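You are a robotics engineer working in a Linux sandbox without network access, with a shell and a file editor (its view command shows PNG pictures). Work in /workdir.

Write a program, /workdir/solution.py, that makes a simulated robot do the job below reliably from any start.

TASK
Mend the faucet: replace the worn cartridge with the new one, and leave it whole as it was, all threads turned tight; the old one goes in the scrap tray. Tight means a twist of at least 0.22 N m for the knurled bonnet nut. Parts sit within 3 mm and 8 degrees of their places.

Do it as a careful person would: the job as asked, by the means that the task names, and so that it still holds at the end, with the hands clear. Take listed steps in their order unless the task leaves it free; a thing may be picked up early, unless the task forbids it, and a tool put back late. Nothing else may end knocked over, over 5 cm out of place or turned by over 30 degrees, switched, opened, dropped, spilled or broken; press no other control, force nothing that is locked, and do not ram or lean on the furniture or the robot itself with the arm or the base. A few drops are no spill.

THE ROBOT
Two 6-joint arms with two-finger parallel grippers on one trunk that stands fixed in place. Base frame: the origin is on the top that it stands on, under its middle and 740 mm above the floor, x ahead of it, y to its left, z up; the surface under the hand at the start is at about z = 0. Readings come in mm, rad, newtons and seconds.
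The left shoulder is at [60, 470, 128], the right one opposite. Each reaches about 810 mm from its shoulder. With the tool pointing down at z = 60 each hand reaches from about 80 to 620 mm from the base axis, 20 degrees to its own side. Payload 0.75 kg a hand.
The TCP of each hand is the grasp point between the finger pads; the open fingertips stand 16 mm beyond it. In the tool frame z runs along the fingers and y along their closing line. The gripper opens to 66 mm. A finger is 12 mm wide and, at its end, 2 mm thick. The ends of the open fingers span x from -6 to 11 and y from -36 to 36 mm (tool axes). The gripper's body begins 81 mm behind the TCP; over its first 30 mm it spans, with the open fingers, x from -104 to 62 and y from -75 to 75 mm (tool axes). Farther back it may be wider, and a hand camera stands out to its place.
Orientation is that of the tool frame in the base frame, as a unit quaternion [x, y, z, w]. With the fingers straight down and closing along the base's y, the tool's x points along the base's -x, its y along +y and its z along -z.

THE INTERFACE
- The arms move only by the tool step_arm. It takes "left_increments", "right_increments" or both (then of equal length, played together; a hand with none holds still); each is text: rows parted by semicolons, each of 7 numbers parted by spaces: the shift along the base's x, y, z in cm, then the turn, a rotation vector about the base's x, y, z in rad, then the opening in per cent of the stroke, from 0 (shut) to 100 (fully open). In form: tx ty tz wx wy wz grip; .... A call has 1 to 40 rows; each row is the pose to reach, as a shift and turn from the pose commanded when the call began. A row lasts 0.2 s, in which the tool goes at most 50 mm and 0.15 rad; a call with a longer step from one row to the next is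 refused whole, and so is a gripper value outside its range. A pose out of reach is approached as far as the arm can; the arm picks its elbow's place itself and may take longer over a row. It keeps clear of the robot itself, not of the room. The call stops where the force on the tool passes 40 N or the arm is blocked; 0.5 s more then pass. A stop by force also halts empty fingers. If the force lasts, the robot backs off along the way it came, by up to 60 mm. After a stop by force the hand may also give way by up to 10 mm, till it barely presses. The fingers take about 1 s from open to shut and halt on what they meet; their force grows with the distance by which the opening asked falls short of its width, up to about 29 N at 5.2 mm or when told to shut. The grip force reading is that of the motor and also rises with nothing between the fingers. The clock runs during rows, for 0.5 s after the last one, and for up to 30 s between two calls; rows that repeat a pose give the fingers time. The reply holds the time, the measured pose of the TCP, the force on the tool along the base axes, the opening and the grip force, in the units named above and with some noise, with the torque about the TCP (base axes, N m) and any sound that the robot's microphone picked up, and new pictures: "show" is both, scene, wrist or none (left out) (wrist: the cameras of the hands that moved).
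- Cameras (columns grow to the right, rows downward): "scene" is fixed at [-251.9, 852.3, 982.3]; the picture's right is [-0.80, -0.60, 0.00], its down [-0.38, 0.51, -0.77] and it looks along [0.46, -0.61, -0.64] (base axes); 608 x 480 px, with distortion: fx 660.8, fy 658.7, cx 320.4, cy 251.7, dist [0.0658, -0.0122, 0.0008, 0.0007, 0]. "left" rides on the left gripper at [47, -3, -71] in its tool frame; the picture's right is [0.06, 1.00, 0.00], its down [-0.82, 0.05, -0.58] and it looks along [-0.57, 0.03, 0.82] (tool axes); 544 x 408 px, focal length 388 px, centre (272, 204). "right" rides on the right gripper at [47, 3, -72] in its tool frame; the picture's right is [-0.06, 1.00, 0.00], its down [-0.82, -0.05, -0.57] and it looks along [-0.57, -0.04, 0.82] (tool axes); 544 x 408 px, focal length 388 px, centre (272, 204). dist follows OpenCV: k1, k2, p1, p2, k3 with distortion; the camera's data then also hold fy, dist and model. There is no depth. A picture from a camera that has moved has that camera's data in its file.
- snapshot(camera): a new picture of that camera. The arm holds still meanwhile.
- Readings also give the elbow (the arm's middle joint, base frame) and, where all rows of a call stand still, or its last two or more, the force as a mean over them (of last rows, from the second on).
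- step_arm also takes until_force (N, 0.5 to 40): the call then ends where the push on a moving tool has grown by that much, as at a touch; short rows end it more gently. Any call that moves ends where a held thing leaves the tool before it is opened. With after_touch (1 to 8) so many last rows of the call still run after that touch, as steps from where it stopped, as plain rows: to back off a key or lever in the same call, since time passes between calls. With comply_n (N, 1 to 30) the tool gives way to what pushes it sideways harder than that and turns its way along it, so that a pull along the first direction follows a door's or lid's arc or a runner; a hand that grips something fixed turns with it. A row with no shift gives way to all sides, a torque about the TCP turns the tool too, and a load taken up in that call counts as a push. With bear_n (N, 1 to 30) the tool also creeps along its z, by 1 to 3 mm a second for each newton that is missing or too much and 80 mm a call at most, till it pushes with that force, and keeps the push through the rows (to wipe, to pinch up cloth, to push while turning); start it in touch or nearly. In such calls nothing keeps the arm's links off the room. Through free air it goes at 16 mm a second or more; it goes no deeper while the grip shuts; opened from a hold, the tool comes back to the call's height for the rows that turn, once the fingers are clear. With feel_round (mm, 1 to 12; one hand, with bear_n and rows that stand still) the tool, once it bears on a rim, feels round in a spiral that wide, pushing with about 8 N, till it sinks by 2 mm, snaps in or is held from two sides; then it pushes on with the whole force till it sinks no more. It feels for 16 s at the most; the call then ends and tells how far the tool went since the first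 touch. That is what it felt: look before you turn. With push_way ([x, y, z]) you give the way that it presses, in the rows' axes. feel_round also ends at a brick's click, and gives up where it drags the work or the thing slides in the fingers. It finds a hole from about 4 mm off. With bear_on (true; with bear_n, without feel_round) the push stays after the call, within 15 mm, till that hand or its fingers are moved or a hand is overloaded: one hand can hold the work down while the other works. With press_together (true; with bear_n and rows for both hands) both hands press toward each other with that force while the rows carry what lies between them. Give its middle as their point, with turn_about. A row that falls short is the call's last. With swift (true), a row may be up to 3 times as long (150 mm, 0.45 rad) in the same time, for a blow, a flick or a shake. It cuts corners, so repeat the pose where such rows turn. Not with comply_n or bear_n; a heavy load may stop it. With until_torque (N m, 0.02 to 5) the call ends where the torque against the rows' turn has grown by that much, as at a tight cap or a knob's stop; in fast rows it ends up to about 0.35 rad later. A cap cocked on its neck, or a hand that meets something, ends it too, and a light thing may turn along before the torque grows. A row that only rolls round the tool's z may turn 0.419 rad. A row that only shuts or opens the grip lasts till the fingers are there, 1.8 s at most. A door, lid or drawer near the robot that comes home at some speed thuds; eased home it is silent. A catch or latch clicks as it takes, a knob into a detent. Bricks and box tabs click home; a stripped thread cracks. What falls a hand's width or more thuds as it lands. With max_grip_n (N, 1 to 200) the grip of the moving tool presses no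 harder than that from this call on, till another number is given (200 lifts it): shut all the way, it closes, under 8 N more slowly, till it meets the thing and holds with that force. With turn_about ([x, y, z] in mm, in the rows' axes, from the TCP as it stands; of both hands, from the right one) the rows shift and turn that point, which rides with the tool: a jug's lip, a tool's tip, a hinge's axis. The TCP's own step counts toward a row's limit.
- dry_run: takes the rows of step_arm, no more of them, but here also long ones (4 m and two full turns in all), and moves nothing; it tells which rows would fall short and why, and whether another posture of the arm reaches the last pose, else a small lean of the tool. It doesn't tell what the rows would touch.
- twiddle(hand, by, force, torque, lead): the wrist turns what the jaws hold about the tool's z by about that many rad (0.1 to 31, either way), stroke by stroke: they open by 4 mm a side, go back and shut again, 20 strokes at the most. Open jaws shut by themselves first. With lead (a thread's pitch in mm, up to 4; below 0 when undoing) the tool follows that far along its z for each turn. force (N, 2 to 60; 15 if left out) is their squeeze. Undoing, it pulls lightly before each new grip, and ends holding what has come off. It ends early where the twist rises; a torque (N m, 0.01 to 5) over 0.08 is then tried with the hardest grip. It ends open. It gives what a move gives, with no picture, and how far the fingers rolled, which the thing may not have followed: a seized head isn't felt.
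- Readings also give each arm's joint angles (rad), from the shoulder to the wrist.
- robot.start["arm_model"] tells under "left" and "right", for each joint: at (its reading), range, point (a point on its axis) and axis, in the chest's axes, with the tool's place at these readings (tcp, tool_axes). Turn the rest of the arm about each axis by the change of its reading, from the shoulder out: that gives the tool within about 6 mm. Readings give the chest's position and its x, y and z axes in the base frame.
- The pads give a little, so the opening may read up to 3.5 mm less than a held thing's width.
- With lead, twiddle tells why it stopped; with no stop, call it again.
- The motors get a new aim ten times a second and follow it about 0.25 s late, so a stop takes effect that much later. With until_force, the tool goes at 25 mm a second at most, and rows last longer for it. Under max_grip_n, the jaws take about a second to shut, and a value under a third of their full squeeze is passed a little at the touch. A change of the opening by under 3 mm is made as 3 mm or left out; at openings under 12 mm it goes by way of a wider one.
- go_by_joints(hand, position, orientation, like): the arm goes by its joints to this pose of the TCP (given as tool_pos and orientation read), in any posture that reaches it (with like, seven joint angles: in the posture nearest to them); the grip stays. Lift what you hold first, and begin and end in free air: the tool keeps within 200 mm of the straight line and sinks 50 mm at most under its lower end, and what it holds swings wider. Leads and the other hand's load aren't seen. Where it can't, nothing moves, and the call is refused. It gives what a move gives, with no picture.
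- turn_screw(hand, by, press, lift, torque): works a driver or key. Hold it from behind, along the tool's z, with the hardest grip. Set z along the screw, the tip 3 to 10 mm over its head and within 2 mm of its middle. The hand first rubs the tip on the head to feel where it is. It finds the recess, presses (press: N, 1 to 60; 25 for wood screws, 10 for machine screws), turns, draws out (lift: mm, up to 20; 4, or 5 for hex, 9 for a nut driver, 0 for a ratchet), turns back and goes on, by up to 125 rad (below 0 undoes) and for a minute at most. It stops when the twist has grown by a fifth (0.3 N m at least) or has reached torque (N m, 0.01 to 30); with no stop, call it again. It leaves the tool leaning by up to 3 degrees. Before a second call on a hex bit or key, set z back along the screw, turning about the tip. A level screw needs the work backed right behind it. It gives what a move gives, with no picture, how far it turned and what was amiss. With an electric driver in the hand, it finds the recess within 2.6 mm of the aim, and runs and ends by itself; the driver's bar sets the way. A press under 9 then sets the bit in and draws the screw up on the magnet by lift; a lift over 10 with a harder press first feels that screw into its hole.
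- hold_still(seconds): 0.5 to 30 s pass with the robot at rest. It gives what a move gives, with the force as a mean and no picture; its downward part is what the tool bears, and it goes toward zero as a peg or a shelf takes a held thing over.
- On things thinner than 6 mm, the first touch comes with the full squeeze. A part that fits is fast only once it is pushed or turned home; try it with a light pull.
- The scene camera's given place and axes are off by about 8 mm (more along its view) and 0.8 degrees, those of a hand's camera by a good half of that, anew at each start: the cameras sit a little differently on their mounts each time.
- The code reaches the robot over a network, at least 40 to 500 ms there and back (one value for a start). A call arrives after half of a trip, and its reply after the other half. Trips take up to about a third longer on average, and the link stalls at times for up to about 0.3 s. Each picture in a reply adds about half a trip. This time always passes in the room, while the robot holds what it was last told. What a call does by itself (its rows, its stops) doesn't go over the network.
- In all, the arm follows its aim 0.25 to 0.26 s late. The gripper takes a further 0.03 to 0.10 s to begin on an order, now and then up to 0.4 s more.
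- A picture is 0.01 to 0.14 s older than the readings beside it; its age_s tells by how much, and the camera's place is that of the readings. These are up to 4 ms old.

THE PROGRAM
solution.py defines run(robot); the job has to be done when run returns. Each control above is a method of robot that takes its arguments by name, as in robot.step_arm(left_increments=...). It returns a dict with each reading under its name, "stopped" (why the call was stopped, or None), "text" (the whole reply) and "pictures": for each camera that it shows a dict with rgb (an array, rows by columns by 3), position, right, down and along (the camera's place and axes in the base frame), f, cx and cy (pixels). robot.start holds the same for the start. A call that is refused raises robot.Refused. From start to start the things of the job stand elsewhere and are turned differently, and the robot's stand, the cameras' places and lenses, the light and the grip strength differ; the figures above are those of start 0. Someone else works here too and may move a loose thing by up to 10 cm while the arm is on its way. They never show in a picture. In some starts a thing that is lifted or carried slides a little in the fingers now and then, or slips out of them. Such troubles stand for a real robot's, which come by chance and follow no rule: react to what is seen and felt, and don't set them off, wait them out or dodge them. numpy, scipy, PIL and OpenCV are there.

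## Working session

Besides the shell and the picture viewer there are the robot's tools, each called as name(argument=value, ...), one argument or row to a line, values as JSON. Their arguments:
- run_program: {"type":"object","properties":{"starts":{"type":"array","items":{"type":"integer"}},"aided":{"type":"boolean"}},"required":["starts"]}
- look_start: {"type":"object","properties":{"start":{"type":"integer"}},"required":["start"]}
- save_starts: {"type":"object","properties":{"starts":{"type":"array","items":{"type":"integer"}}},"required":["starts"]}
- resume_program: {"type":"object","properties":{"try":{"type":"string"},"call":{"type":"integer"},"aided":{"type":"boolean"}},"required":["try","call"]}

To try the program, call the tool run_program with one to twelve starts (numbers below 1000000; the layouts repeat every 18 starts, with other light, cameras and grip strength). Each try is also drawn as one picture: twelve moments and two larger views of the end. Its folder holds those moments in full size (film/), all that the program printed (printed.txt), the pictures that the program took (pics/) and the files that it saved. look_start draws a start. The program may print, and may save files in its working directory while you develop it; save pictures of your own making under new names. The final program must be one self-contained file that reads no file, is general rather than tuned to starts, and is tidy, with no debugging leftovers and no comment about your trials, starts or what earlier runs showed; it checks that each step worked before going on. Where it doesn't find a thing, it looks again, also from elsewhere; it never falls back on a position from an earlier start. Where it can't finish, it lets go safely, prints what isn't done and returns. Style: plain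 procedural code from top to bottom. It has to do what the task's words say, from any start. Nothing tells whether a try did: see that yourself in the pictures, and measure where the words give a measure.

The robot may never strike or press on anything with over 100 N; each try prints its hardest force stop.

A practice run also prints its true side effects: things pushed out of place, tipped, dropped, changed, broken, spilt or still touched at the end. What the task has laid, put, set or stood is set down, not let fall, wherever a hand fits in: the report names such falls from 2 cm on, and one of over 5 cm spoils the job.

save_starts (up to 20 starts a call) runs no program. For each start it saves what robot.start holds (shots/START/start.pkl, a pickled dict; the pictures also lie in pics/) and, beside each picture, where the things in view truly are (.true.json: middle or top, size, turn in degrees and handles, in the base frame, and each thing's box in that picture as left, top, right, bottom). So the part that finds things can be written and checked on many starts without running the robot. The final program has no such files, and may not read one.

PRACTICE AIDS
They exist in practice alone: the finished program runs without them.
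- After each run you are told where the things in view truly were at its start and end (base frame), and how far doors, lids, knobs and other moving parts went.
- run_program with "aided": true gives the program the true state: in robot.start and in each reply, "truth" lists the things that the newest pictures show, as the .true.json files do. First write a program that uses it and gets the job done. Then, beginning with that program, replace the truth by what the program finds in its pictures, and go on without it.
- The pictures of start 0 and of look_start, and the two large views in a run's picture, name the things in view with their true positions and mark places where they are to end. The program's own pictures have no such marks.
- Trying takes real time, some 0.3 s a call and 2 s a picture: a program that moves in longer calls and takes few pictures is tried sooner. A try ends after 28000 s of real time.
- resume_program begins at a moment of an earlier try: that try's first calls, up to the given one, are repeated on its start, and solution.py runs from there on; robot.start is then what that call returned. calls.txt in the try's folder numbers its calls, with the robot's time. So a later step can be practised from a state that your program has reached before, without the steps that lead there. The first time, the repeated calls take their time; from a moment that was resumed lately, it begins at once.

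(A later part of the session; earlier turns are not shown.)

run_program(
  starts=[2012,2013,2014,2015,2016,2017,2034,2052,2032,2033,2019,2024],
  aided=true,
)

```text
start 2012: the program ran to its end; ended at 775 s after 529 calls; force stops 0; side effects: none; picture: runs/052_start2012/film.png
truly, at the start (base frame, mm): faucet middle [211.0, 99.0, 59.0], turned -171.0 degrees; new cartridge middle [282.0, 340.0, 37.0], turned -104.0 degrees; chrome dome cap middle [217.0, 64.0, 121.0], turned -171.0 degrees; chrome lever handle middle [211.0, 101.0, 150.0], turned -171.0 degrees; scrap tray top [317.0, -237.0, 4.0], turned -79.0 degrees; faucet leaflet middle [519.0, 259.0, 133.0], turned -91.0 degrees; white parts tray middle [285.0, 377.0, 8.0], turned -85.0 degrees; orange crew t-shirt middle [507.0, -367.0, 44.0], its own corners (two of the hem, then the upper outer ends) [[413.0, -375.0, 3.0], [517.0, -349.0, 2.0], [426.0, -496.0, 12.0], [438.0, -308.0, 1.0]], the middle of its top edge [617.0, -399.0, 5.0], 12% lying open; scrap tray middle [317.0, -237.0, 15.0], turned -79.0 degrees
truly, at the end (base frame, mm): faucet middle [210.0, 98.0, 59.0], turned -172.0 degrees; chrome dome cap middle [215.0, 63.0, 121.0], turned -174.0 degrees; chrome lever handle middle [210.0, 101.0, 150.0], turned -173.0 degrees; worn cartridge middle [318.0, -233.0, 37.0], turned 162.0 degrees; scrap tray top [317.0, -237.0, 4.0], turned -79.0 degrees; white parts tray middle [285.0, 377.0, 8.0], turned -85.0 degrees; orange crew t-shirt middle [507.0, -367.0, 44.0], its own corners (two of the hem, then the upper outer ends) [[413.0, -375.0, 3.0], [517.0, -349.0, 2.0], [426.0, -496.0, 12.0], [438.0, -308.0, 1.0]], the middle of its top edge [617.0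, -399.0, 5.0], 12% lying open; scrap tray middle [317.0, -237.0, 15.0], turned -79.0 degrees; faucet leaflet middle [519.0, 259.0, 133.0], turned -91.0 degrees
#529 undone -4 snapped True

start 2013: the program ran to its end; ended at 891 s after 588 calls; force stops 0; side effects: none; picture: runs/052_start2013/film.png
truly, at the start (base frame, mm): faucet middle [268.0, -67.0, 59.0], turned -83.0 degrees; new cartridge middle [298.0, 273.0, 37.0], turned -77.0 degrees; chrome dome cap middle [303.0, -63.0, 121.0], turned -83.0 degrees; chrome lever handle middle [265.0, -67.0, 150.0], turned -83.0 degrees; scrap tray top [301.0, -315.0, 4.0], turned -66.0 degrees; scrap tray middle [301.0, -315.0, 15.0], turned -66.0 degrees; white parts tray middle [301.0, 241.0, 8.0], turned -86.0 degrees; faucet leaflet middle [524.0, 181.0, 133.0], turned -86.0 degrees; orange crew t-shirt middle [507.0, -468.0, 44.0], its own corners (two of the hem, then the upper outer ends) [[413.0, -475.0, 3.0], [517.0, -449.0, 2.0], [426.0, -596.0, 12.0], [438.0, -408.0, 1.0]], the middle of its top edge [617.0, -499.0, 5.0], 12% lying open
truly, at the end (base frame, mm): faucet middle [269.0, -70.0, 59.0], turned -85.0 degrees; new cartridge middle [304.0, -67.0, 118.0], turned -85.0 degrees; chrome dome cap middle [305.0, -67.0, 121.0], turned -86.0 degrees; chrome lever handle middle [267.0, -71.0, 150.0], turned -83.0 degrees; worn cartridge middle [300.0, -315.0, 37.0], turned -109.0 degrees; scrap tray top [301.0, -315.0, 4.0], turned -66.0 degrees; scrap tray middle [301.0, -315.0, 15.0], turned -66.0 degrees; orange crew t-shirt middle [507.0, -468.0, 44.0], its own corners (two of the hem, then the upper outer ends) [[413.0, -475.0, 3.0], [517.0, -449.0, 2.0],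 [426.0, -596.0, 12.0], [438.0, -408.0, 1.0]], the middle of its top edge [617.0, -499.0, 5.0], 12% lying open; white parts tray middle [301.0, 241.0, 8.0], turned -86.0 degrees; faucet leaflet middle [524.0, 181.0, 133.0], turned -86.0 degrees
#588 undone -10 snapped True

start 2014: the program ran to its end; ended at 1325 s after 814 calls; force stops 0; side effects: none; picture: runs/052_start2014/film.png
truly, at the start (base frame, mm): faucet middle [311.0, 21.0, 59.0], turned -146.0 degrees; new cartridge middle [383.0, 331.0, 37.0], turned -173.0 degrees; chrome dome cap middle [331.0, -8.0, 121.0], turned -146.0 degrees; chrome lever handle middle [310.0, 23.0, 150.0], turned -146.0 degrees; scrap tray top [319.0, -254.0, 4.0], turned -58.0 degrees; scrap tray middle [319.0, -254.0, 15.0], turned -58.0 degrees; white parts tray middle [351.0, 303.0, 8.0], turned -104.0 degrees; faucet leaflet middle [613.0, 205.0, 133.0], turned -87.0 degrees
truly, at the end (base frame, mm): faucet middle [311.0, 16.0, 59.0], turned -149.0 degrees; new cartridge middle [329.0, -14.0, 118.0], turned -150.0 degrees; chrome dome cap middle [329.0, -15.0, 121.0], turned -161.0 degrees; chrome lever handle middle [313.0, 20.0, 150.0], turned -154.0 degrees; worn cartridge middle [318.0, -251.0, 37.0], turned -169.0 degrees; scrap tray top [319.0, -254.0, 4.0], turned -58.0 degrees; white parts tray middle [351.0, 303.0, 8.0], turned -104.0 degrees; scrap tray middle [319.0, -254.0, 15.0], turned -58.0 degrees; orange crew t-shirt middle [557.0, -418.0, 44.0], its own corners (two of the hem, then the upper outer ends) [[463.0, -425.0, 3.0], [567.0, -399.0, 2.0], [476.0, -546.0, 12.0], [488.0, -358.0, 1.0]], the middle of its top edge [667.0, -449.0, 5.0], 12% lying open
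#269 Setback: the worn cartridge slipped out of the right hand.
#814 undone -12 snapped True

start 2015: the program ran to its end; ended at 920 s after 547 calls; force stops 0; side effects: none; picture: runs/052_start2015/film.png
truly, at the start (base frame, mm): faucet middle [232.0, -51.0, 59.0], turned -117.0 degrees; new cartridge middle [351.0, 346.0, 37.0], turned 45.0 degrees; chrome dome cap middle [264.0, -67.0, 121.0], turned -117.0 degrees; chrome lever handle middle [230.0, -50.0, 150.0], turned -117.0 degrees; scrap tray top [282.0, -309.0, 4.0], turned -62.0 degrees; scrap tray middle [282.0, -309.0, 15.0], turned -62.0 degrees; white parts tray middle [312.0, 304.0, 8.0], turned -91.0 degrees; faucet leaflet middle [599.0, 190.0, 133.0], turned -92.0 degrees; orange crew t-shirt middle [557.0, -418.0, 44.0], its own corners (two of the hem, then the upper outer ends) [[463.0, -425.0, 3.0], [567.0, -399.0, 2.0], [476.0, -546.0, 12.0], [488.0, -358.0, 1.0]], the middle of its top edge [667.0, -449.0, 5.0], 12% lying open
truly, at the end (base frame, mm): faucet middle [232.0, -52.0, 59.0], turned -117.0 degrees; new cartridge middle [263.0, -68.0, 118.0], turned -116.0 degrees; chrome dome cap middle [264.0, -68.0, 121.0], turned -124.0 degrees; chrome lever handle middle [230.0, -51.0, 150.0], turned -117.0 degrees; worn cartridge middle [281.0, -306.0, 37.0], turned -144.0 degrees; scrap tray top [282.0, -309.0, 4.0], turned -62.0 degrees; scrap tray middle [282.0, -309.0, 15.0], turned -62.0 degrees; white parts tray middle [312.0, 304.0, 8.0], turned -91.0 degrees; orange crew t-shirt middle [557.0, -418.0, 44.0], its own corners (two of the hem, then the upper outer ends) [[463.0, -425.0, 3.0], [567.0, -399.0, 2.0], [476.0, -546.0, 12.0],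 [488.0, -358.0, 1.0]], the middle of its top edge [667.0, -449.0, 5.0], 12% lying open
#547 undone 0 snapped True

start 2016: the program ran to its end; ended at 848 s after 551 calls; force stops 0; side effects: none; picture: runs/052_start2016/film.png
truly, at the start (base frame, mm): faucet middle [343.0, 8.0, 59.0], turned -115.0 degrees; new cartridge middle [334.0, 314.0, 37.0], turned 119.0 degrees; chrome dome cap middle [375.0, -7.0, 121.0], turned -115.0 degrees; chrome lever handle middle [341.0, 9.0, 150.0], turned -115.0 degrees; scrap tray top [330.0, -279.0, 4.0], turned -69.0 degrees; scrap tray middle [330.0, -279.0, 15.0], turned -69.0 degrees; white parts tray middle [327.0, 364.0, 8.0], turned -83.0 degrees; faucet leaflet middle [614.0, 259.0, 133.0], turned -91.0 degrees
truly, at the end (base frame, mm): faucet middle [344.0, 5.0, 59.0], turned -117.0 degrees; new cartridge middle [375.0, -11.0, 118.0], turned -116.0 degrees; chrome dome cap middle [376.0, -11.0, 121.0], turned -120.0 degrees; chrome lever handle middle [341.0, 2.0, 150.0], turned -111.0 degrees; worn cartridge middle [331.0, -277.0, 37.0], turned -137.0 degrees; scrap tray top [330.0, -279.0, 4.0], turned -69.0 degrees; white parts tray middle [327.0, 364.0, 8.0], turned -83.0 degrees; scrap tray middle [330.0, -279.0, 15.0], turned -69.0 degrees; orange crew t-shirt middle [557.0, -368.0, 44.0], its own corners (two of the hem, then the upper outer ends) [[463.0, -375.0, 3.0], [567.0, -349.0, 2.0], [476.0, -496.0, 12.0], [488.0, -308.0, 1.0]], the middle of its top edge [667.0, -399.0, 5.0], 12% lying open; faucet leaflet middle [614.0, 259.0, 133.0], turned -91.0 degrees
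#551 undone -3 snapped True

start 2017: the program ran to its end; ended at 837 s after 530 calls; force stops 0; side effects: none; picture: runs/052_start2017/film.png
truly, at the start (base frame, mm): faucet middle [290.0, 57.0, 59.0], turned -106.0 degrees; new cartridge middle [355.0, 275.0, 37.0], turned -6.0 degrees; chrome dome cap middle [324.0, 47.0, 121.0], turned -106.0 degrees; chrome lever handle middle [287.0, 57.0, 150.0], turned -106.0 degrees; scrap tray top [328.0, -228.0, 4.0], turned -73.0 degrees; scrap tray middle [328.0, -228.0, 15.0], turned -73.0 degrees; white parts tray middle [359.0, 308.0, 8.0], turned -92.0 degrees; faucet leaflet middle [587.0, 289.0, 133.0], turned -88.0 degrees
truly, at the end (base frame, mm): faucet middle [290.0, 55.0, 59.0], turned -109.0 degrees; chrome dome cap middle [323.0, 43.0, 121.0], turned -106.0 degrees; chrome lever handle middle [288.0, 57.0, 150.0], turned -111.0 degrees; worn cartridge middle [329.0, -224.0, 37.0], turned -127.0 degrees; scrap tray top [328.0, -228.0, 4.0], turned -73.0 degrees; white parts tray middle [359.0, 308.0, 8.0], turned -92.0 degrees; scrap tray middle [328.0, -228.0, 15.0], turned -73.0 degrees; orange crew t-shirt middle [557.0, -418.0, 44.0], its own corners (two of the hem, then the upper outer ends) [[463.0, -425.0, 3.0], [567.0, -399.0, 2.0], [476.0, -546.0, 12.0], [488.0, -358.0, 1.0]], the middle of its top edge [667.0, -449.0, 5.0], 12% lying open; faucet leaflet middle [587.0, 289.0, 133.0], turned -88.0 degrees
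#530 undone -3 snapped True

start 2034: the program ran to its end; ended at 1538 s after 933 calls; force stops 1, the hardest at 40 N; side effects: none; picture: runs/052_start2034/film.png
truly, at the start (base frame, mm): faucet middle [343.0, 8.0, 59.0], turned -115.0 degrees; new cartridge middle [334.0, 314.0, 37.0], turned 119.0 degrees; chrome dome cap middle [375.0, -7.0, 121.0], turned -115.0 degrees; chrome lever handle middle [341.0, 9.0, 150.0], turned -115.0 degrees; scrap tray top [330.0, -279.0, 4.0], turned -69.0 degrees; scrap tray middle [330.0, -279.0, 15.0], turned -69.0 degrees; white parts tray middle [327.0, 364.0, 8.0], turned -83.0 degrees; faucet leaflet middle [614.0, 259.0, 133.0], turned -91.0 degrees
truly, at the end (base frame, mm): faucet middle [345.0, 4.0, 59.0], turned -117.0 degrees; new cartridge middle [375.0, -11.0, 118.0], turned -115.0 degrees; chrome dome cap middle [376.0, -12.0, 121.0], turned -124.0 degrees; chrome lever handle middle [342.0, 5.0, 150.0], turned -117.0 degrees; worn cartridge middle [331.0, -277.0, 37.0], turned -136.0 degrees; scrap tray top [330.0, -279.0, 4.0], turned -69.0 degrees; white parts tray middle [327.0, 364.0, 8.0], turned -83.0 degrees; scrap tray middle [330.0, -279.0, 15.0], turned -69.0 degrees; orange crew t-shirt middle [557.0, -368.0, 44.0], its own corners (two of the hem, then the upper outer ends) [[463.0, -375.0, 3.0], [567.0, -349.0, 2.0], [476.0, -496.0, 12.0], [488.0, -308.0, 1.0]], the middle of its top edge [667.0, -399.0, 5.0], 12% lying open; faucet leaflet middle [614.0, 259.0, 133.0], turned -91.0 degrees
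#282 Setback: the new cartridge slipped out of the left hand.
#400 Setback: the left hand was stopped (stopped in row 3 (left hand): the force on the tool passed its limit at 40 N (the readings are from after the stop); the commanded pose is now the measured one).
#933 undone -3 snapped True

start 2052: the program ran to its end; ended at 788 s after 531 calls; force stops 1, the hardest at 40 N; side effects: none; picture: runs/052_start2052/film.png
truly, at the start (base frame, mm): faucet middle [343.0, 8.0, 59.0], turned -115.0 degrees; new cartridge middle [334.0, 314.0, 37.0], turned 119.0 degrees; chrome dome cap middle [375.0, -7.0, 121.0], turned -115.0 degrees; chrome lever handle middle [341.0, 9.0, 150.0], turned -115.0 degrees; scrap tray top [330.0, -279.0, 4.0], turned -69.0 degrees; scrap tray middle [330.0, -279.0, 15.0], turned -69.0 degrees; white parts tray middle [327.0, 364.0, 8.0], turned -83.0 degrees; faucet leaflet middle [614.0, 259.0, 133.0], turned -91.0 degrees; orange crew t-shirt middle [557.0, -368.0, 44.0], its own corners (two of the hem, then the upper outer ends) [[463.0, -375.0, 3.0], [567.0, -349.0, 2.0], [476.0, -496.0, 12.0], [488.0, -308.0, 1.0]], the middle of its top edge [667.0, -399.0, 5.0], 12% lying open
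truly, at the end (base frame, mm): faucet middle [344.0, 4.0, 59.0], turned -117.0 degrees; new cartridge middle [232.0, 284.0, 33.0], turned -62.0 degrees; chrome dome cap middle [160.0, -147.0, 14.0], turned -100.0 degrees; chrome lever handle middle [127.0, -287.0, 13.0], turned -56.0 degrees; worn cartridge middle [332.0, -276.0, 37.0], turned -136.0 degrees; scrap tray top [330.0, -279.0, 4.0], turned -69.0 degrees; white parts tray middle [327.0, 364.0, 8.0], turned -83.0 degrees; scrap tray middle [330.0, -279.0, 15.0], turned -69.0 degrees; orange crew t-shirt middle [557.0, -368.0, 44.0], its own corners (two of the hem, then the upper outer ends) [[463.0, -375.0, 3.0], [567.0, -349.0, 2.0], [476.0, -496.0, 12.0], [488.0, -308.0, 1.0]], the middle of its top edge [667.0, -399.0, 5.0], 12% lying open; faucet leaflet middle [614.0, 259.0, 133.0], turned -91.0 degrees
#418 Setback: the left hand was stopped (stopped in row 3 (left hand): the force on the tool passed its limit at 40 N (the readings are from after the stop); the commanded pose is now the measured one).
#468 Stopped: there is no room to set the new cartridge down. Not done: fit the new cartridge, screw the bonnet nut tight, press on the dome cap, press on the lever.
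#531 undone 1155 snapped False

start 2032: the program ran to its end; ended at 1035 s after 611 calls; force stops 0; side effects: none; picture: runs/052_start2032/film.png
truly, at the start (base frame, mm): faucet middle [311.0, 21.0, 59.0], turned -146.0 degrees; new cartridge middle [383.0, 331.0, 37.0], turned -173.0 degrees; chrome dome cap middle [331.0, -8.0, 121.0], turned -146.0 degrees; chrome lever handle middle [310.0, 23.0, 150.0], turned -146.0 degrees; scrap tray top [319.0, -254.0, 4.0], turned -58.0 degrees; scrap tray middle [319.0, -254.0, 15.0], turned -58.0 degrees; white parts tray middle [351.0, 303.0, 8.0], turned -104.0 degrees; faucet leaflet middle [613.0, 205.0, 133.0], turned -87.0 degrees
truly, at the end (base frame, mm): faucet middle [311.0, 16.0, 59.0], turned -149.0 degrees; new cartridge middle [328.0, -14.0, 118.0], turned -149.0 degrees; chrome dome cap middle [329.0, -15.0, 121.0], turned -146.0 degrees; chrome lever handle middle [311.0, 19.0, 150.0], turned -152.0 degrees; worn cartridge middle [319.0, -251.0, 37.0], turned -169.0 degrees; scrap tray top [319.0, -254.0, 4.0], turned -58.0 degrees; white parts tray middle [351.0, 303.0, 8.0], turned -104.0 degrees; scrap tray middle [319.0, -254.0, 15.0], turned -58.0 degrees; orange crew t-shirt middle [557.0, -417.0, 44.0], its own corners (two of the hem, then the upper outer ends) [[463.0, -425.0, 3.0], [567.0, -399.0, 2.0], [476.0, -546.0, 12.0], [488.0, -358.0, 1.0]], the middle of its top edge [667.0, -449.0, 5.0], 12% lying open
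#611 undone -13 snapped True

start 2033: the program ran to its end; ended at 1101 s after 612 calls; force stops 0; side effects: none; picture: runs/052_start2033/film.png
truly, at the start (base frame, mm): faucet middle [232.0, -51.0, 59.0], turned -117.0 degrees; new cartridge middle [350.0, 346.0, 37.0], turned 45.0 degrees; chrome dome cap middle [264.0, -67.0, 121.0], turned -117.0 degrees; chrome lever handle middle [230.0, -50.0, 150.0], turned -117.0 degrees; scrap tray top [282.0, -309.0, 4.0], turned -62.0 degrees; scrap tray middle [282.0, -309.0, 15.0], turned -62.0 degrees; white parts tray middle [312.0, 304.0, 8.0], turned -91.0 degrees; faucet leaflet middle [599.0, 190.0, 133.0], turned -92.0 degrees; orange crew t-shirt middle [557.0, -417.0, 44.0], its own corners (two of the hem, then the upper outer ends) [[463.0, -425.0, 3.0], [567.0, -399.0, 2.0], [476.0, -546.0, 12.0], [488.0, -358.0, 1.0]], the middle of its top edge [667.0, -449.0, 5.0], 12% lying open
truly, at the end (base frame, mm): faucet middle [233.0, -54.0, 59.0], turned -119.0 degrees; new cartridge middle [263.0, -71.0, 118.0], turned -118.0 degrees; chrome dome cap middle [264.0, -71.0, 121.0], turned -124.0 degrees; chrome lever handle middle [230.0, -55.0, 150.0], turned -115.0 degrees; worn cartridge middle [280.0, -306.0, 37.0], turned -144.0 degrees; scrap tray top [282.0, -309.0, 4.0], turned -62.0 degrees; scrap tray middle [282.0, -309.0, 15.0], turned -62.0 degrees; white parts tray middle [312.0, 304.0, 8.0], turned -91.0 degrees; orange crew t-shirt middle [557.0, -417.0, 44.0], its own corners (two of the hem, then the upper outer ends) [[463.0, -425.0, 3.0], [567.0, -399.0, 2.0], [476.0, -546.0, 12.0], [488.0, -358.0, 1.0]], the middle of its top edge [667.0, -449.0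, 5.0], 12% lying open
#379 Setback: the bonnet nut slipped out of the right hand.
#612 undone -10 snapped True

start 2019: the program ran to its end; ended at 1201 s after 700 calls; force stops 0; side effects: none; picture: runs/052_start2019/film.png
truly, at the start (base frame, mm): faucet middle [354.0, 109.0, 59.0], turned -134.0 degrees; new cartridge middle [329.0, 391.0, 37.0], turned 127.0 degrees; chrome dome cap middle [380.0, 84.0, 121.0], turned -134.0 degrees; chrome lever handle middle [352.0, 110.0, 150.0], turned -134.0 degrees; scrap tray top [330.0, -226.0, 4.0], turned -60.0 degrees; scrap tray middle [330.0, -226.0, 15.0], turned -60.0 degrees; white parts tray middle [292.0, 393.0, 8.0], turned -106.0 degrees; faucet leaflet middle [599.0, 319.0, 133.0], turned -90.0 degrees
truly, at the end (base frame, mm): faucet middle [349.0, 107.0, 59.0], turned -137.0 degrees; chrome dome cap middle [373.0, 80.0, 121.0], turned -138.0 degrees; chrome lever handle middle [348.0, 109.0, 150.0], turned -139.0 degrees; worn cartridge middle [329.0, -226.0, 37.0], turned -106.0 degrees; scrap tray top [330.0, -226.0, 4.0], turned -60.0 degrees; white parts tray middle [292.0, 393.0, 8.0], turned -106.0 degrees; scrap tray middle [330.0, -226.0, 15.0], turned -60.0 degrees; orange crew t-shirt middle [557.0, -368.0, 44.0], its own corners (two of the hem, then the upper outer ends) [[463.0, -375.0, 3.0], [567.0, -349.0, 2.0], [476.0, -496.0, 12.0], [488.0, -308.0, 1.0]], the middle of its top edge [667.0, -399.0, 5.0], 12% lying open; faucet leaflet middle [599.0, 319.0, 133.0], turned -90.0 degrees
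#253 Setback: the worn cartridge slipped out of the right hand.
#700 undone -17 snapped True

start 2024: the program ran to its end; ended at 893 s after 548 calls; force stops 0; side effects: none; picture: runs/052_start2024/film.png
truly, at the start (base frame, mm): faucet middle [255.0, 151.0, 59.0], turned -90.0 degrees; new cartridge middle [394.0, 403.0, 37.0], turned -178.0 degrees; chrome dome cap middle [290.0, 151.0, 121.0], turned -90.0 degrees; chrome lever handle middle [252.0, 151.0, 150.0], turned -90.0 degrees; scrap tray top [302.0, -237.0, 4.0], turned -85.0 degrees; white parts tray middle [365.0, 369.0, 8.0], turned -110.0 degrees; faucet leaflet middle [594.0, 232.0, 133.0], turned -92.0 degrees; scrap tray middle [302.0, -237.0, 15.0], turned -85.0 degrees; orange crew t-shirt middle [557.0, -367.0, 44.0], its own corners (two of the hem, then the upper outer ends) [[463.0, -375.0, 3.0], [567.0, -349.0, 2.0], [476.0, -496.0, 12.0], [488.0, -308.0, 1.0]], the middle of its top edge [667.0, -399.0, 5.0], 12% lying open
truly, at the end (base frame, mm): faucet middle [256.0, 148.0, 59.0], turned -92.0 degrees; chrome dome cap middle [291.0, 147.0, 121.0], turned -97.0 degrees; chrome lever handle middle [253.0, 150.0, 150.0], turned -95.0 degrees; worn cartridge middle [304.0, -235.0, 37.0], turned -70.0 degrees; scrap tray top [302.0, -237.0, 4.0], turned -85.0 degrees; white parts tray middle [365.0, 369.0, 8.0], turned -110.0 degrees; scrap tray middle [302.0, -237.0, 15.0], turned -85.0 degrees; orange crew t-shirt middle [557.0, -367.0, 44.0], its own corners (two of the hem, then the upper outer ends) [[463.0, -375.0, 3.0], [567.0, -349.0, 2.0], [476.0, -496.0, 12.0], [488.0, -308.0, 1.0]], the middle of its top edge [667.0, -399.0, 5.0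], 12% lying open; faucet leaflet middle [594.0, 232.0, 133.0], turned -92.0 degrees
#548 undone 1 snapped True
```

```bash
cd /workdir; ls; wc -l src/*.py; cat mk.sh; ls runs | tail -30
```

```text
__pycache__
dev
mk.sh
pics
runs
shots
solution.py
src
src_old1
src_old2
src_old3
src_old4
src_old5
src_old6
start0
   399 src/a_base.py
   270 src/b_vision.py
   147 src/c_parts.py
   139 src/d_calib.py
   192 src/e_find.py
   299 src/ea_fallen.py
   365 src/f_handle.py
   230 src/fa_recover.py
   266 src/g_job.py
  2307 total
#!/bin/bash
cd /workdir; cat src/*.py dev/dbg.py dev/$1.py > solution.py; python3 -m py_compile solution.py
047_start1024
047_start1027
047_start111
048_start1013
049_start1013
050_start1008
051_start2000
051_start2001
051_start2002
051_start2003
051_start2004
051_start2005
051_start2006
051_start2007
051_start2008
051_start2009
051_start2010
051_start2011
052_start2012
052_start2013
052_start2014
052_start2015
052_start2016
052_start2017
052_start2019
052_start2024
052_start2032
052_start2033
052_start2034
052_start2052
```

```bash
cd /workdir; cat src/a_base.py
```

```text
"""Replace the worn cartridge of a single-lever faucet.

Both hands first calibrate themselves on the faucet with their own cameras. The nearer hand
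takes off lever, dome cap and bonnet nut and stands them on the bench. The right hand sets the
worn cartridge in the scrap tray and the left hand fits the new one. The nearer hand then
screws the nut tight and presses cap and lever home. A part that slips out of the fingers is
looked for, picked up and stood on the bench, and its step is done afresh.

Lengths are in mm, angles in degrees (joints in rad), poses are 4 x 4 matrices. A part's frame
has its origin in the middle of its underside, z up, and -y toward spout, key or lever arm.
"""
from contextlib import suppress
from functools import cache
from itertools import product

import cv2
import numpy as np
from scipy.ndimage import gaussian_filter1d
from scipy.optimize import least_squares
from scipy.spatial.transform import Rotation

HANDS = ("left", "right")
SIDE = {"left": 1, "right": -1}
FULL_OPENING = 66.0
FINGERTIP = 16.0        # the fingertips lie this far beyond the TCP
WRIST = 200.0           # the wrist lies this far behind it
REACH = 586.0           # how far the wrist may be from the shoulder with the elbow still bent
POLE = 25.0             # the radius of the pole that stands at the origin
PAD, TIPS = np.array([(2, 0, 8), (2, 0, FINGERTIP)])        # the middle of the pads and of the tips, in the tool

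# The arm's errors: six joint offsets and the wrist's sag (degrees), a height offset (mm),
# then the shift (mm) and turn (degrees) of the camera on its mount.
ERROR_SPREAD = np.array([0.7, 0.7, 1.5, 3, 3, 3, 0.5, 4, 5, 5, 6, 0.5, 0.5, 0.5])

state = {}


class Trouble(Exception):
    """A step that cannot be done."""


class Setback(Trouble):
    """A step that went amiss and is worth another try."""


# ---------------------------------------------------------------- poses

def pose(position=(0, 0, 0), turn=(0, 0, 0)):
    """A pose from a position and a rotation vector."""
    result = np.eye(4)
    result[:3, :3] = cv2.Rodrigues(np.radians(np.array(turn, float)))[0]
    result[:3, 3] = position
    return result


def inverse(frame):
    return np.linalg.inv(frame)


def carry(frame, points):
    return np.asarray(points, float) @ frame[:3, :3].T + frame[:3, 3]


def turn_of(frame):
    return Rotation.from_matrix(frame[:3, :3]).as_rotvec(degrees=True)


def wrap(angle):
    return (angle + 180) % 360 - 180


def heading(frame):
    """How far a frame's y axis is turned from the base's y, seen from above."""
    return np.degrees(np.arctan2(-frame[0, 1], frame[1, 1]))


def slant(frame):
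    """The angle between a frame's z axis and the plumb line."""
    return np.degrees(np.arccos(min(1.0, abs(frame[2, 2]))))


def lean_of(tool):
    """The level rotation vector that takes a tool from straight down to where it points."""
    axis = np.cross((0, 0, -1), tool[:3, 2])
    return axis * np.degrees(np.arccos(np.clip(-tool[2, 2], -1, 1))) / max(np.linalg.norm(axis), 1e-9)


def standing(x, y, z=0.0, yaw=0.0):
    return pose((x, y, z), (0, 0, yaw))


def raised(frame, height):
    return pose((0, 0, height)) @ frame


def pointing(position, yaw, tilt=0.0):
    """A tool pose with level closing line, the fingers tilted from straight down toward yaw."""
    return pose(position, (0, 0, yaw)) @ pose(turn=(0, 180 - tilt, 0))


# ---------------------------------------------------------------- the arms

def other(hand):
    return HANDS[hand == "left"]


def note(reply):
    state["reading"] = reply
    snap, pop = [reply["text"].rfind(sound) for sound in ("snap", "pop")]
    if snap != pop:
        state["snapped"] = snap > pop
    return reply


def read(hand, name):
    return np.array(state["reading"][f"{hand}_{name}"], float)


def push_force(hand):
    return read(hand, "wrist_force")[2]


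def read_joints(hand):
    return read(hand, "joint angles")[state[hand]["moving"]]


def read_tool(hand):
    tool = pose(read(hand, "tool_pos"))
    tool[:3, :3] = Rotation.from_quat(read(hand, "orientation")).as_matrix()
    return tool


def set_up(robot):
    state.clear()
    state.update(robot=robot, reading=robot.start, snapped=False)
    chest = np.array(robot.start["chest position"], float)
    for hand in HANDS:
        model = robot.start["arm_model"][hand]
        lengths = np.linalg.norm(model["axis"], axis=1)
        moving = lengths > 0.5
        tool = pose(chest + model["tcp"])
        tool[:3, :3] = Rotation.from_matrix(np.transpose(model["tool_axes"])).as_matrix()
        state[hand] = {
            "moving": moving,
            "at": np.array(model["at"])[moving],
            "range": np.array(model["range"])[moving],
            "points": np.array(model["point"])[moving] + chest,
            "axes": np.array(model["axis"])[moving] / lengths[moving, None],
            "tool": tool,
            "errors": np.zeros(len(ERROR_SPREAD)),
            "opening": FULL_OPENING,
            "holding": None,
            "strain": np.zeros(6),
            "parked": False,
            "missed": [],
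        }
        state[hand]["mount"] = inverse(read_tool(hand)) @ given_camera(robot.start["pictures"][hand])


def forward(hand, joints):
    """The tool's pose at these joint angles, and a point and direction of each joint's axis."""
    arm = state[hand]
    rotation, shift = np.eye(3), np.zeros(3)
    points, axes = np.empty((6, 3)), np.empty((6, 3))
    for k, angle in enumerate(joints - arm["at"]):
        points[k] = rotation @ arm["points"][k] + shift
        axes[k] = rotation @ arm["axes"][k]
        rotation = rotation @ cv2.Rodrigues(arm["axes"][k] * angle)[0]
        shift = points[k] - rotation @ arm["points"][k]
    moved = np.eye(4)
    moved[:3, :3], moved[:3, 3] = rotation, shift
    return moved @ arm["tool"], points, axes


def joint_offsets(tool, axes, errors):
    """True joint angles less those read; the wrist also gives way to the hand's weight."""
    offsets = errors[:6].copy()
    offsets[3:5] += errors[6] * (axes[3:5] @ (-tool[1, 2], tool[0, 2], 0))
    return np.radians(offsets)


def corrected(hand, tool, joints, errors):
    """Where a tool truly is that is read at this pose."""
    nominal, _, axes = forward(hand, joints)
    true = forward(hand, joints + joint_offsets(nominal, axes, errors))[0]
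    return raised(true @ inverse(nominal) @ tool, errors[7])


def tool_now(hand):
    return corrected(hand, read_tool(hand), read_joints(hand), state[hand]["errors"])


def held_pose(hand):
    return tool_now(hand) @ state[hand]["grip"]


def underside(hand):
    return held_pose(hand)[2, 3]


def solve_joints(hand, goal, joints):
    """The joint readings near the given ones that bring the true tool to goal, and the miss."""
    errors = state[hand]["errors"]
    goal = raised(goal, -errors[7])
    for _ in range(25):
        nominal, _, axes = forward(hand, joints)
        tool, points, axes = forward(hand, joints + joint_offsets(nominal, axes, errors))
        turn = cv2.Rodrigues(goal[:3, :3] @ tool[:3, :3].T)[0].ravel()
        miss = np.r_[goal[:3, 3] - tool[:3, 3], 200 * turn]
        if np.abs(miss).max() < 0.02:
            break
        jacobian = np.vstack([np.cross(axes, tool[:3, 3] - points).T, 200 * axes.T])
        step = np.linalg.solve(jacobian.T @ jacobian + 9 * np.eye(6), jacobian.T @ miss)
        joints = joints + step * min(1.0, 0.3 / np.abs(step).max())
        joints[2] = max(joints[2], 0.25)
    return joints, np.linalg.norm(miss)


def hand_balls(tool, opening):
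    """Balls (middle and radius) that cover a hand."""
    y = opening / 2
    half = [(2, y, 8, 8), (0, y + 6, -12, 16), (-2, y + 8, -38, 25), (-2, y + 8, -62, 26),
            (-6, 20, -88, 34), (-6, 55, -88, 34)]
    body = [(48, 0, -80, 24), (-93, 0, -115, 46), (-55, 0, -110, 30), (-10, 0, -130, 42),
            (-10, 0, -170, 42), (0, 0, -205, 36)]
    balls = np.array(half + [(x, -y, z, radius) for x, y, z, radius in half] + body)
    return np.c_[carry(tool, balls[:, :3]), balls[:, 3]]


def pole_gap(hand, tool):
    """How far a hand is from the pole and from the space behind it that its arm cannot enter."""
    balls = hand_balls(tool, FULL_OPENING)
    beyond = np.maximum(balls[:, :2] * (1, SIDE[hand]), 0)
    return (np.linalg.norm(beyond, axis=1) - balls[:, 3]).min() - POLE


def leeway(hand, joints):
    """How far (rad) a posture is from the joints' ends, a stretched elbow and a straight wrist."""
    low, high = state[hand]["range"].T
    return min((joints - low).min(), (high - joints).min(), joints[2] - 0.38, joints[4] - 0.2)


def plan_line(hand, joints, start, goal, pace=35.0):
    """Postures along the straight line from start to goal, and the least leeway on it."""
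    leans = [lean_of(frame) for frame in (start, goal)]
    yaws = [heading(pose(turn=-lean) @ frame) for lean, frame in zip(leans, (start, goal))]
    lean = leans[1] - leans[0]
    way = goal[:3, 3] - start[:3, 3]
    shortest = wrap(yaws[1] - yaws[0])
    plans = []
    for swing in (shortest, shortest - np.copysign(360, shortest)):
        count = int(max(np.linalg.norm(way) / pace, np.hypot(swing, np.linalg.norm(lean)) / 7)) + 1
        postures, least = [joints], np.inf
        for part in np.arange(1, count + 1) / count:
            point = pose(start[:3, 3] + way * part, leans[0] + lean * part)
            point = point @ pointing((0, 0, 0), yaws[0] + swing * part)
            posture, miss = solve_joints(hand, point, postures[-1])
            postures.append(posture)
            least = min(least, leeway(hand, posture) - miss / 10, pole_gap(hand, point) / 50)
        plans.append((postures[1:], least))
        low, high = state[hand]["range"][5]
        if low < postures[-1][5] < high:
            return plans[-1]
    return max(plans, key=lambda plan: plan[1])


def route_leeway(hand, goals):
    """The least leeway on the way from where the hand is through these poses."""
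    joints, start, least = read_joints(hand), tool_now(hand), np.inf
    for goal in goals:
        postures, room = plan_line(hand, joints, start, goal, pace=80)
        joints, start, least = postures[-1], goal, min(least, room)
        if least < -0.3:
            break
    return least


def step(hand, rows, **options):
    """Play rows of shift (mm) and turn (degrees) with the hand's present opening."""
    grip = 100 * state[hand]["opening"] / FULL_OPENING
    lines = [np.r_[np.array(row[:3]) / 10, np.radians(row[3:]), grip] for row in rows]
    text = "; ".join(" ".join(f"{value:.4f}" for value in line) for line in lines)
    state[hand]["parked"] = False
    return note(state["robot"].step_arm(**{f"{hand}_increments": text}, **options))


def glide(hand, row, rest=0):
    """Shift and turn by one row's worth, in as many rows as that takes."""
    count = int(max(np.linalg.norm(row[:3]) / 20, np.linalg.norm(row[3:]) / 5)) + 1
    return step(hand, [row * min((k + 1) / count, 1) for k in range(count + rest)])


def has_lost(hand):
    return state[hand]["holding"] is not None and read(hand, "grip_width") < 0.72 * state[hand]["width"]


def check_hold(hand):
    if has_lost(hand):
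        raise Setback(f"the {state[hand]['holding']['name']} slipped out of the {hand} hand")


def move(hand, goal, pace=35.0, rest=1):
    """Move the true tool straight to goal, at most pace mm a row and gently with a part in hand."""
    start = tool_now(hand)
    pace = min(pace, 14) if state[hand]["holding"] else pace
    first = solve_joints(hand, start, read_joints(hand))[0]
    postures = [first] + plan_line(hand, first, start, goal, pace)[0]
    frames = [forward(hand, first)[0]]
    for before, after in zip(postures, postures[1:]):
        end = forward(hand, after)[0]
        count = int(max(np.linalg.norm((end - frames[-1])[:3, 3]) / 44, np.abs(after - before).max() / 0.2,
                        np.linalg.norm(turn_of(end @ inverse(frames[-1]))) / 7.5)) + 1
        frames += [forward(hand, before + (after - before) * (k + 1) / count)[0] for k in range(count)]
    for begin in range(0, len(frames) - 1, 22):
        origin = frames[begin]
        rows = [np.r_[frame[:3, 3] - origin[:3, 3], turn_of(frame @ inverse(origin))]
                for frame in frames[begin + 1:begin + 23]]
        if begin + 23 >= len(frames):
            rows += rows[-1:] * rest
        stopped = step(hand, rows)["stopped"]
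        check_hold(hand)
        if stopped:
            raise Setback(f"the {hand} hand was stopped on its way ({stopped})")


def roll(hand, angle, rise=0.0, pace=8.0, **options):
    """Turn the last joint alone, anticlockwise seen from above, and lift the hand meanwhile."""
    count = int(abs(angle) / pace) + 1
    whole = np.r_[0, 0, rise, -read_tool(hand)[:3, 2] * angle]
    return step(hand, [whole * (k + 1) / count for k in range(count)], **options)


def gap_to(hand, goal):
    """The shift and the turn from the true tool to goal."""
    tool = tool_now(hand)
    return goal[:3, 3] - tool[:3, 3], turn_of(goal @ inverse(tool))


def nudge(hand, goal, point=(0, 0, 0), gain=0.8):
    """Swing the wrist, which hardly sticks, so that a point in the hand comes over its place."""
    tool = tool_now(hand)
    wrist, here = carry(tool, (0, 0, -WRIST)), carry(tool, point)
    miss = (carry(goal, point) - here) * (gain, gain, 0)
    swing = np.degrees(np.cross((0, 0, 1), miss) / min((here - wrist)[2], -170))
    turn = swing + tool[:3, 2] * ((gain * gap_to(hand, goal)[1] - swing) @ tool[:3, 2])
    glide(hand, np.r_[np.cross(np.radians(turn), tool[:3, 3] - wrist), turn])


def settle(hand, goal, within=0.7, point=(0, 0, 0), tries=10):
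    """Work off what the joints' friction leaves of the way to goal; returns the sideways miss."""
    for attempt in range(tries + 1):
        shift, turn = gap_to(hand, goal)
        shift[2] *= push_force(hand) < 9
        miss = np.linalg.norm((carry(goal, point) - carry(tool_now(hand), point))[:2])
        at_wrist = shift + np.cross(np.radians(turn), goal[:3, 2] * -WRIST)
        rough = np.linalg.norm(at_wrist[:2]) > 4 or abs(shift[2]) > 2
        if attempt == tries or miss < within and not rough and abs(turn[2]) < 1.5:
            return miss
        if rough and attempt < tries - 3:
            glide(hand, np.r_[shift, turn] * 0.8)
        else:
            nudge(hand, goal, point)


def set_grip(hand, opening):
    """Open or shut the fingers and wait till they have come to rest."""
    state[hand]["opening"] = opening
    for rows in (3, 2, 2, 2):
        before = read(hand, "grip_width")
        step(hand, [np.zeros(6)] * rows)
        width = read(hand, "grip_width")
        if abs(width - opening) < 1 or abs(width - before) < 0.4:
            break


def shoulder(hand):
    return state[hand]["points"][1]


def bearing(hand, point):
    """The direction and distance from a hand's shoulder to a point, seen from above."""
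    x, y = np.array(point[:2]) - shoulder(hand)[:2]
    return np.degrees(np.arctan2(y, x)), np.hypot(x, y)


def stretch(hand, tool):
    return np.linalg.norm(carry(tool, (0, 0, -WRIST)) - shoulder(hand))


def within_reach(hand, tool, reach=REACH):
    """The pose with the fingers leant outward as far as the arm needs to get there."""
    outward = np.radians(bearing(hand, tool[:2, 3])[0])
    for lean in range(60):
        leant = pose(tool[:3, 3], (lean * np.sin(outward), -lean * np.cos(outward), 0)) @ pose(-tool[:3, 3]) @ tool
        if stretch(hand, leant) <= reach:
            break
    return leant
```

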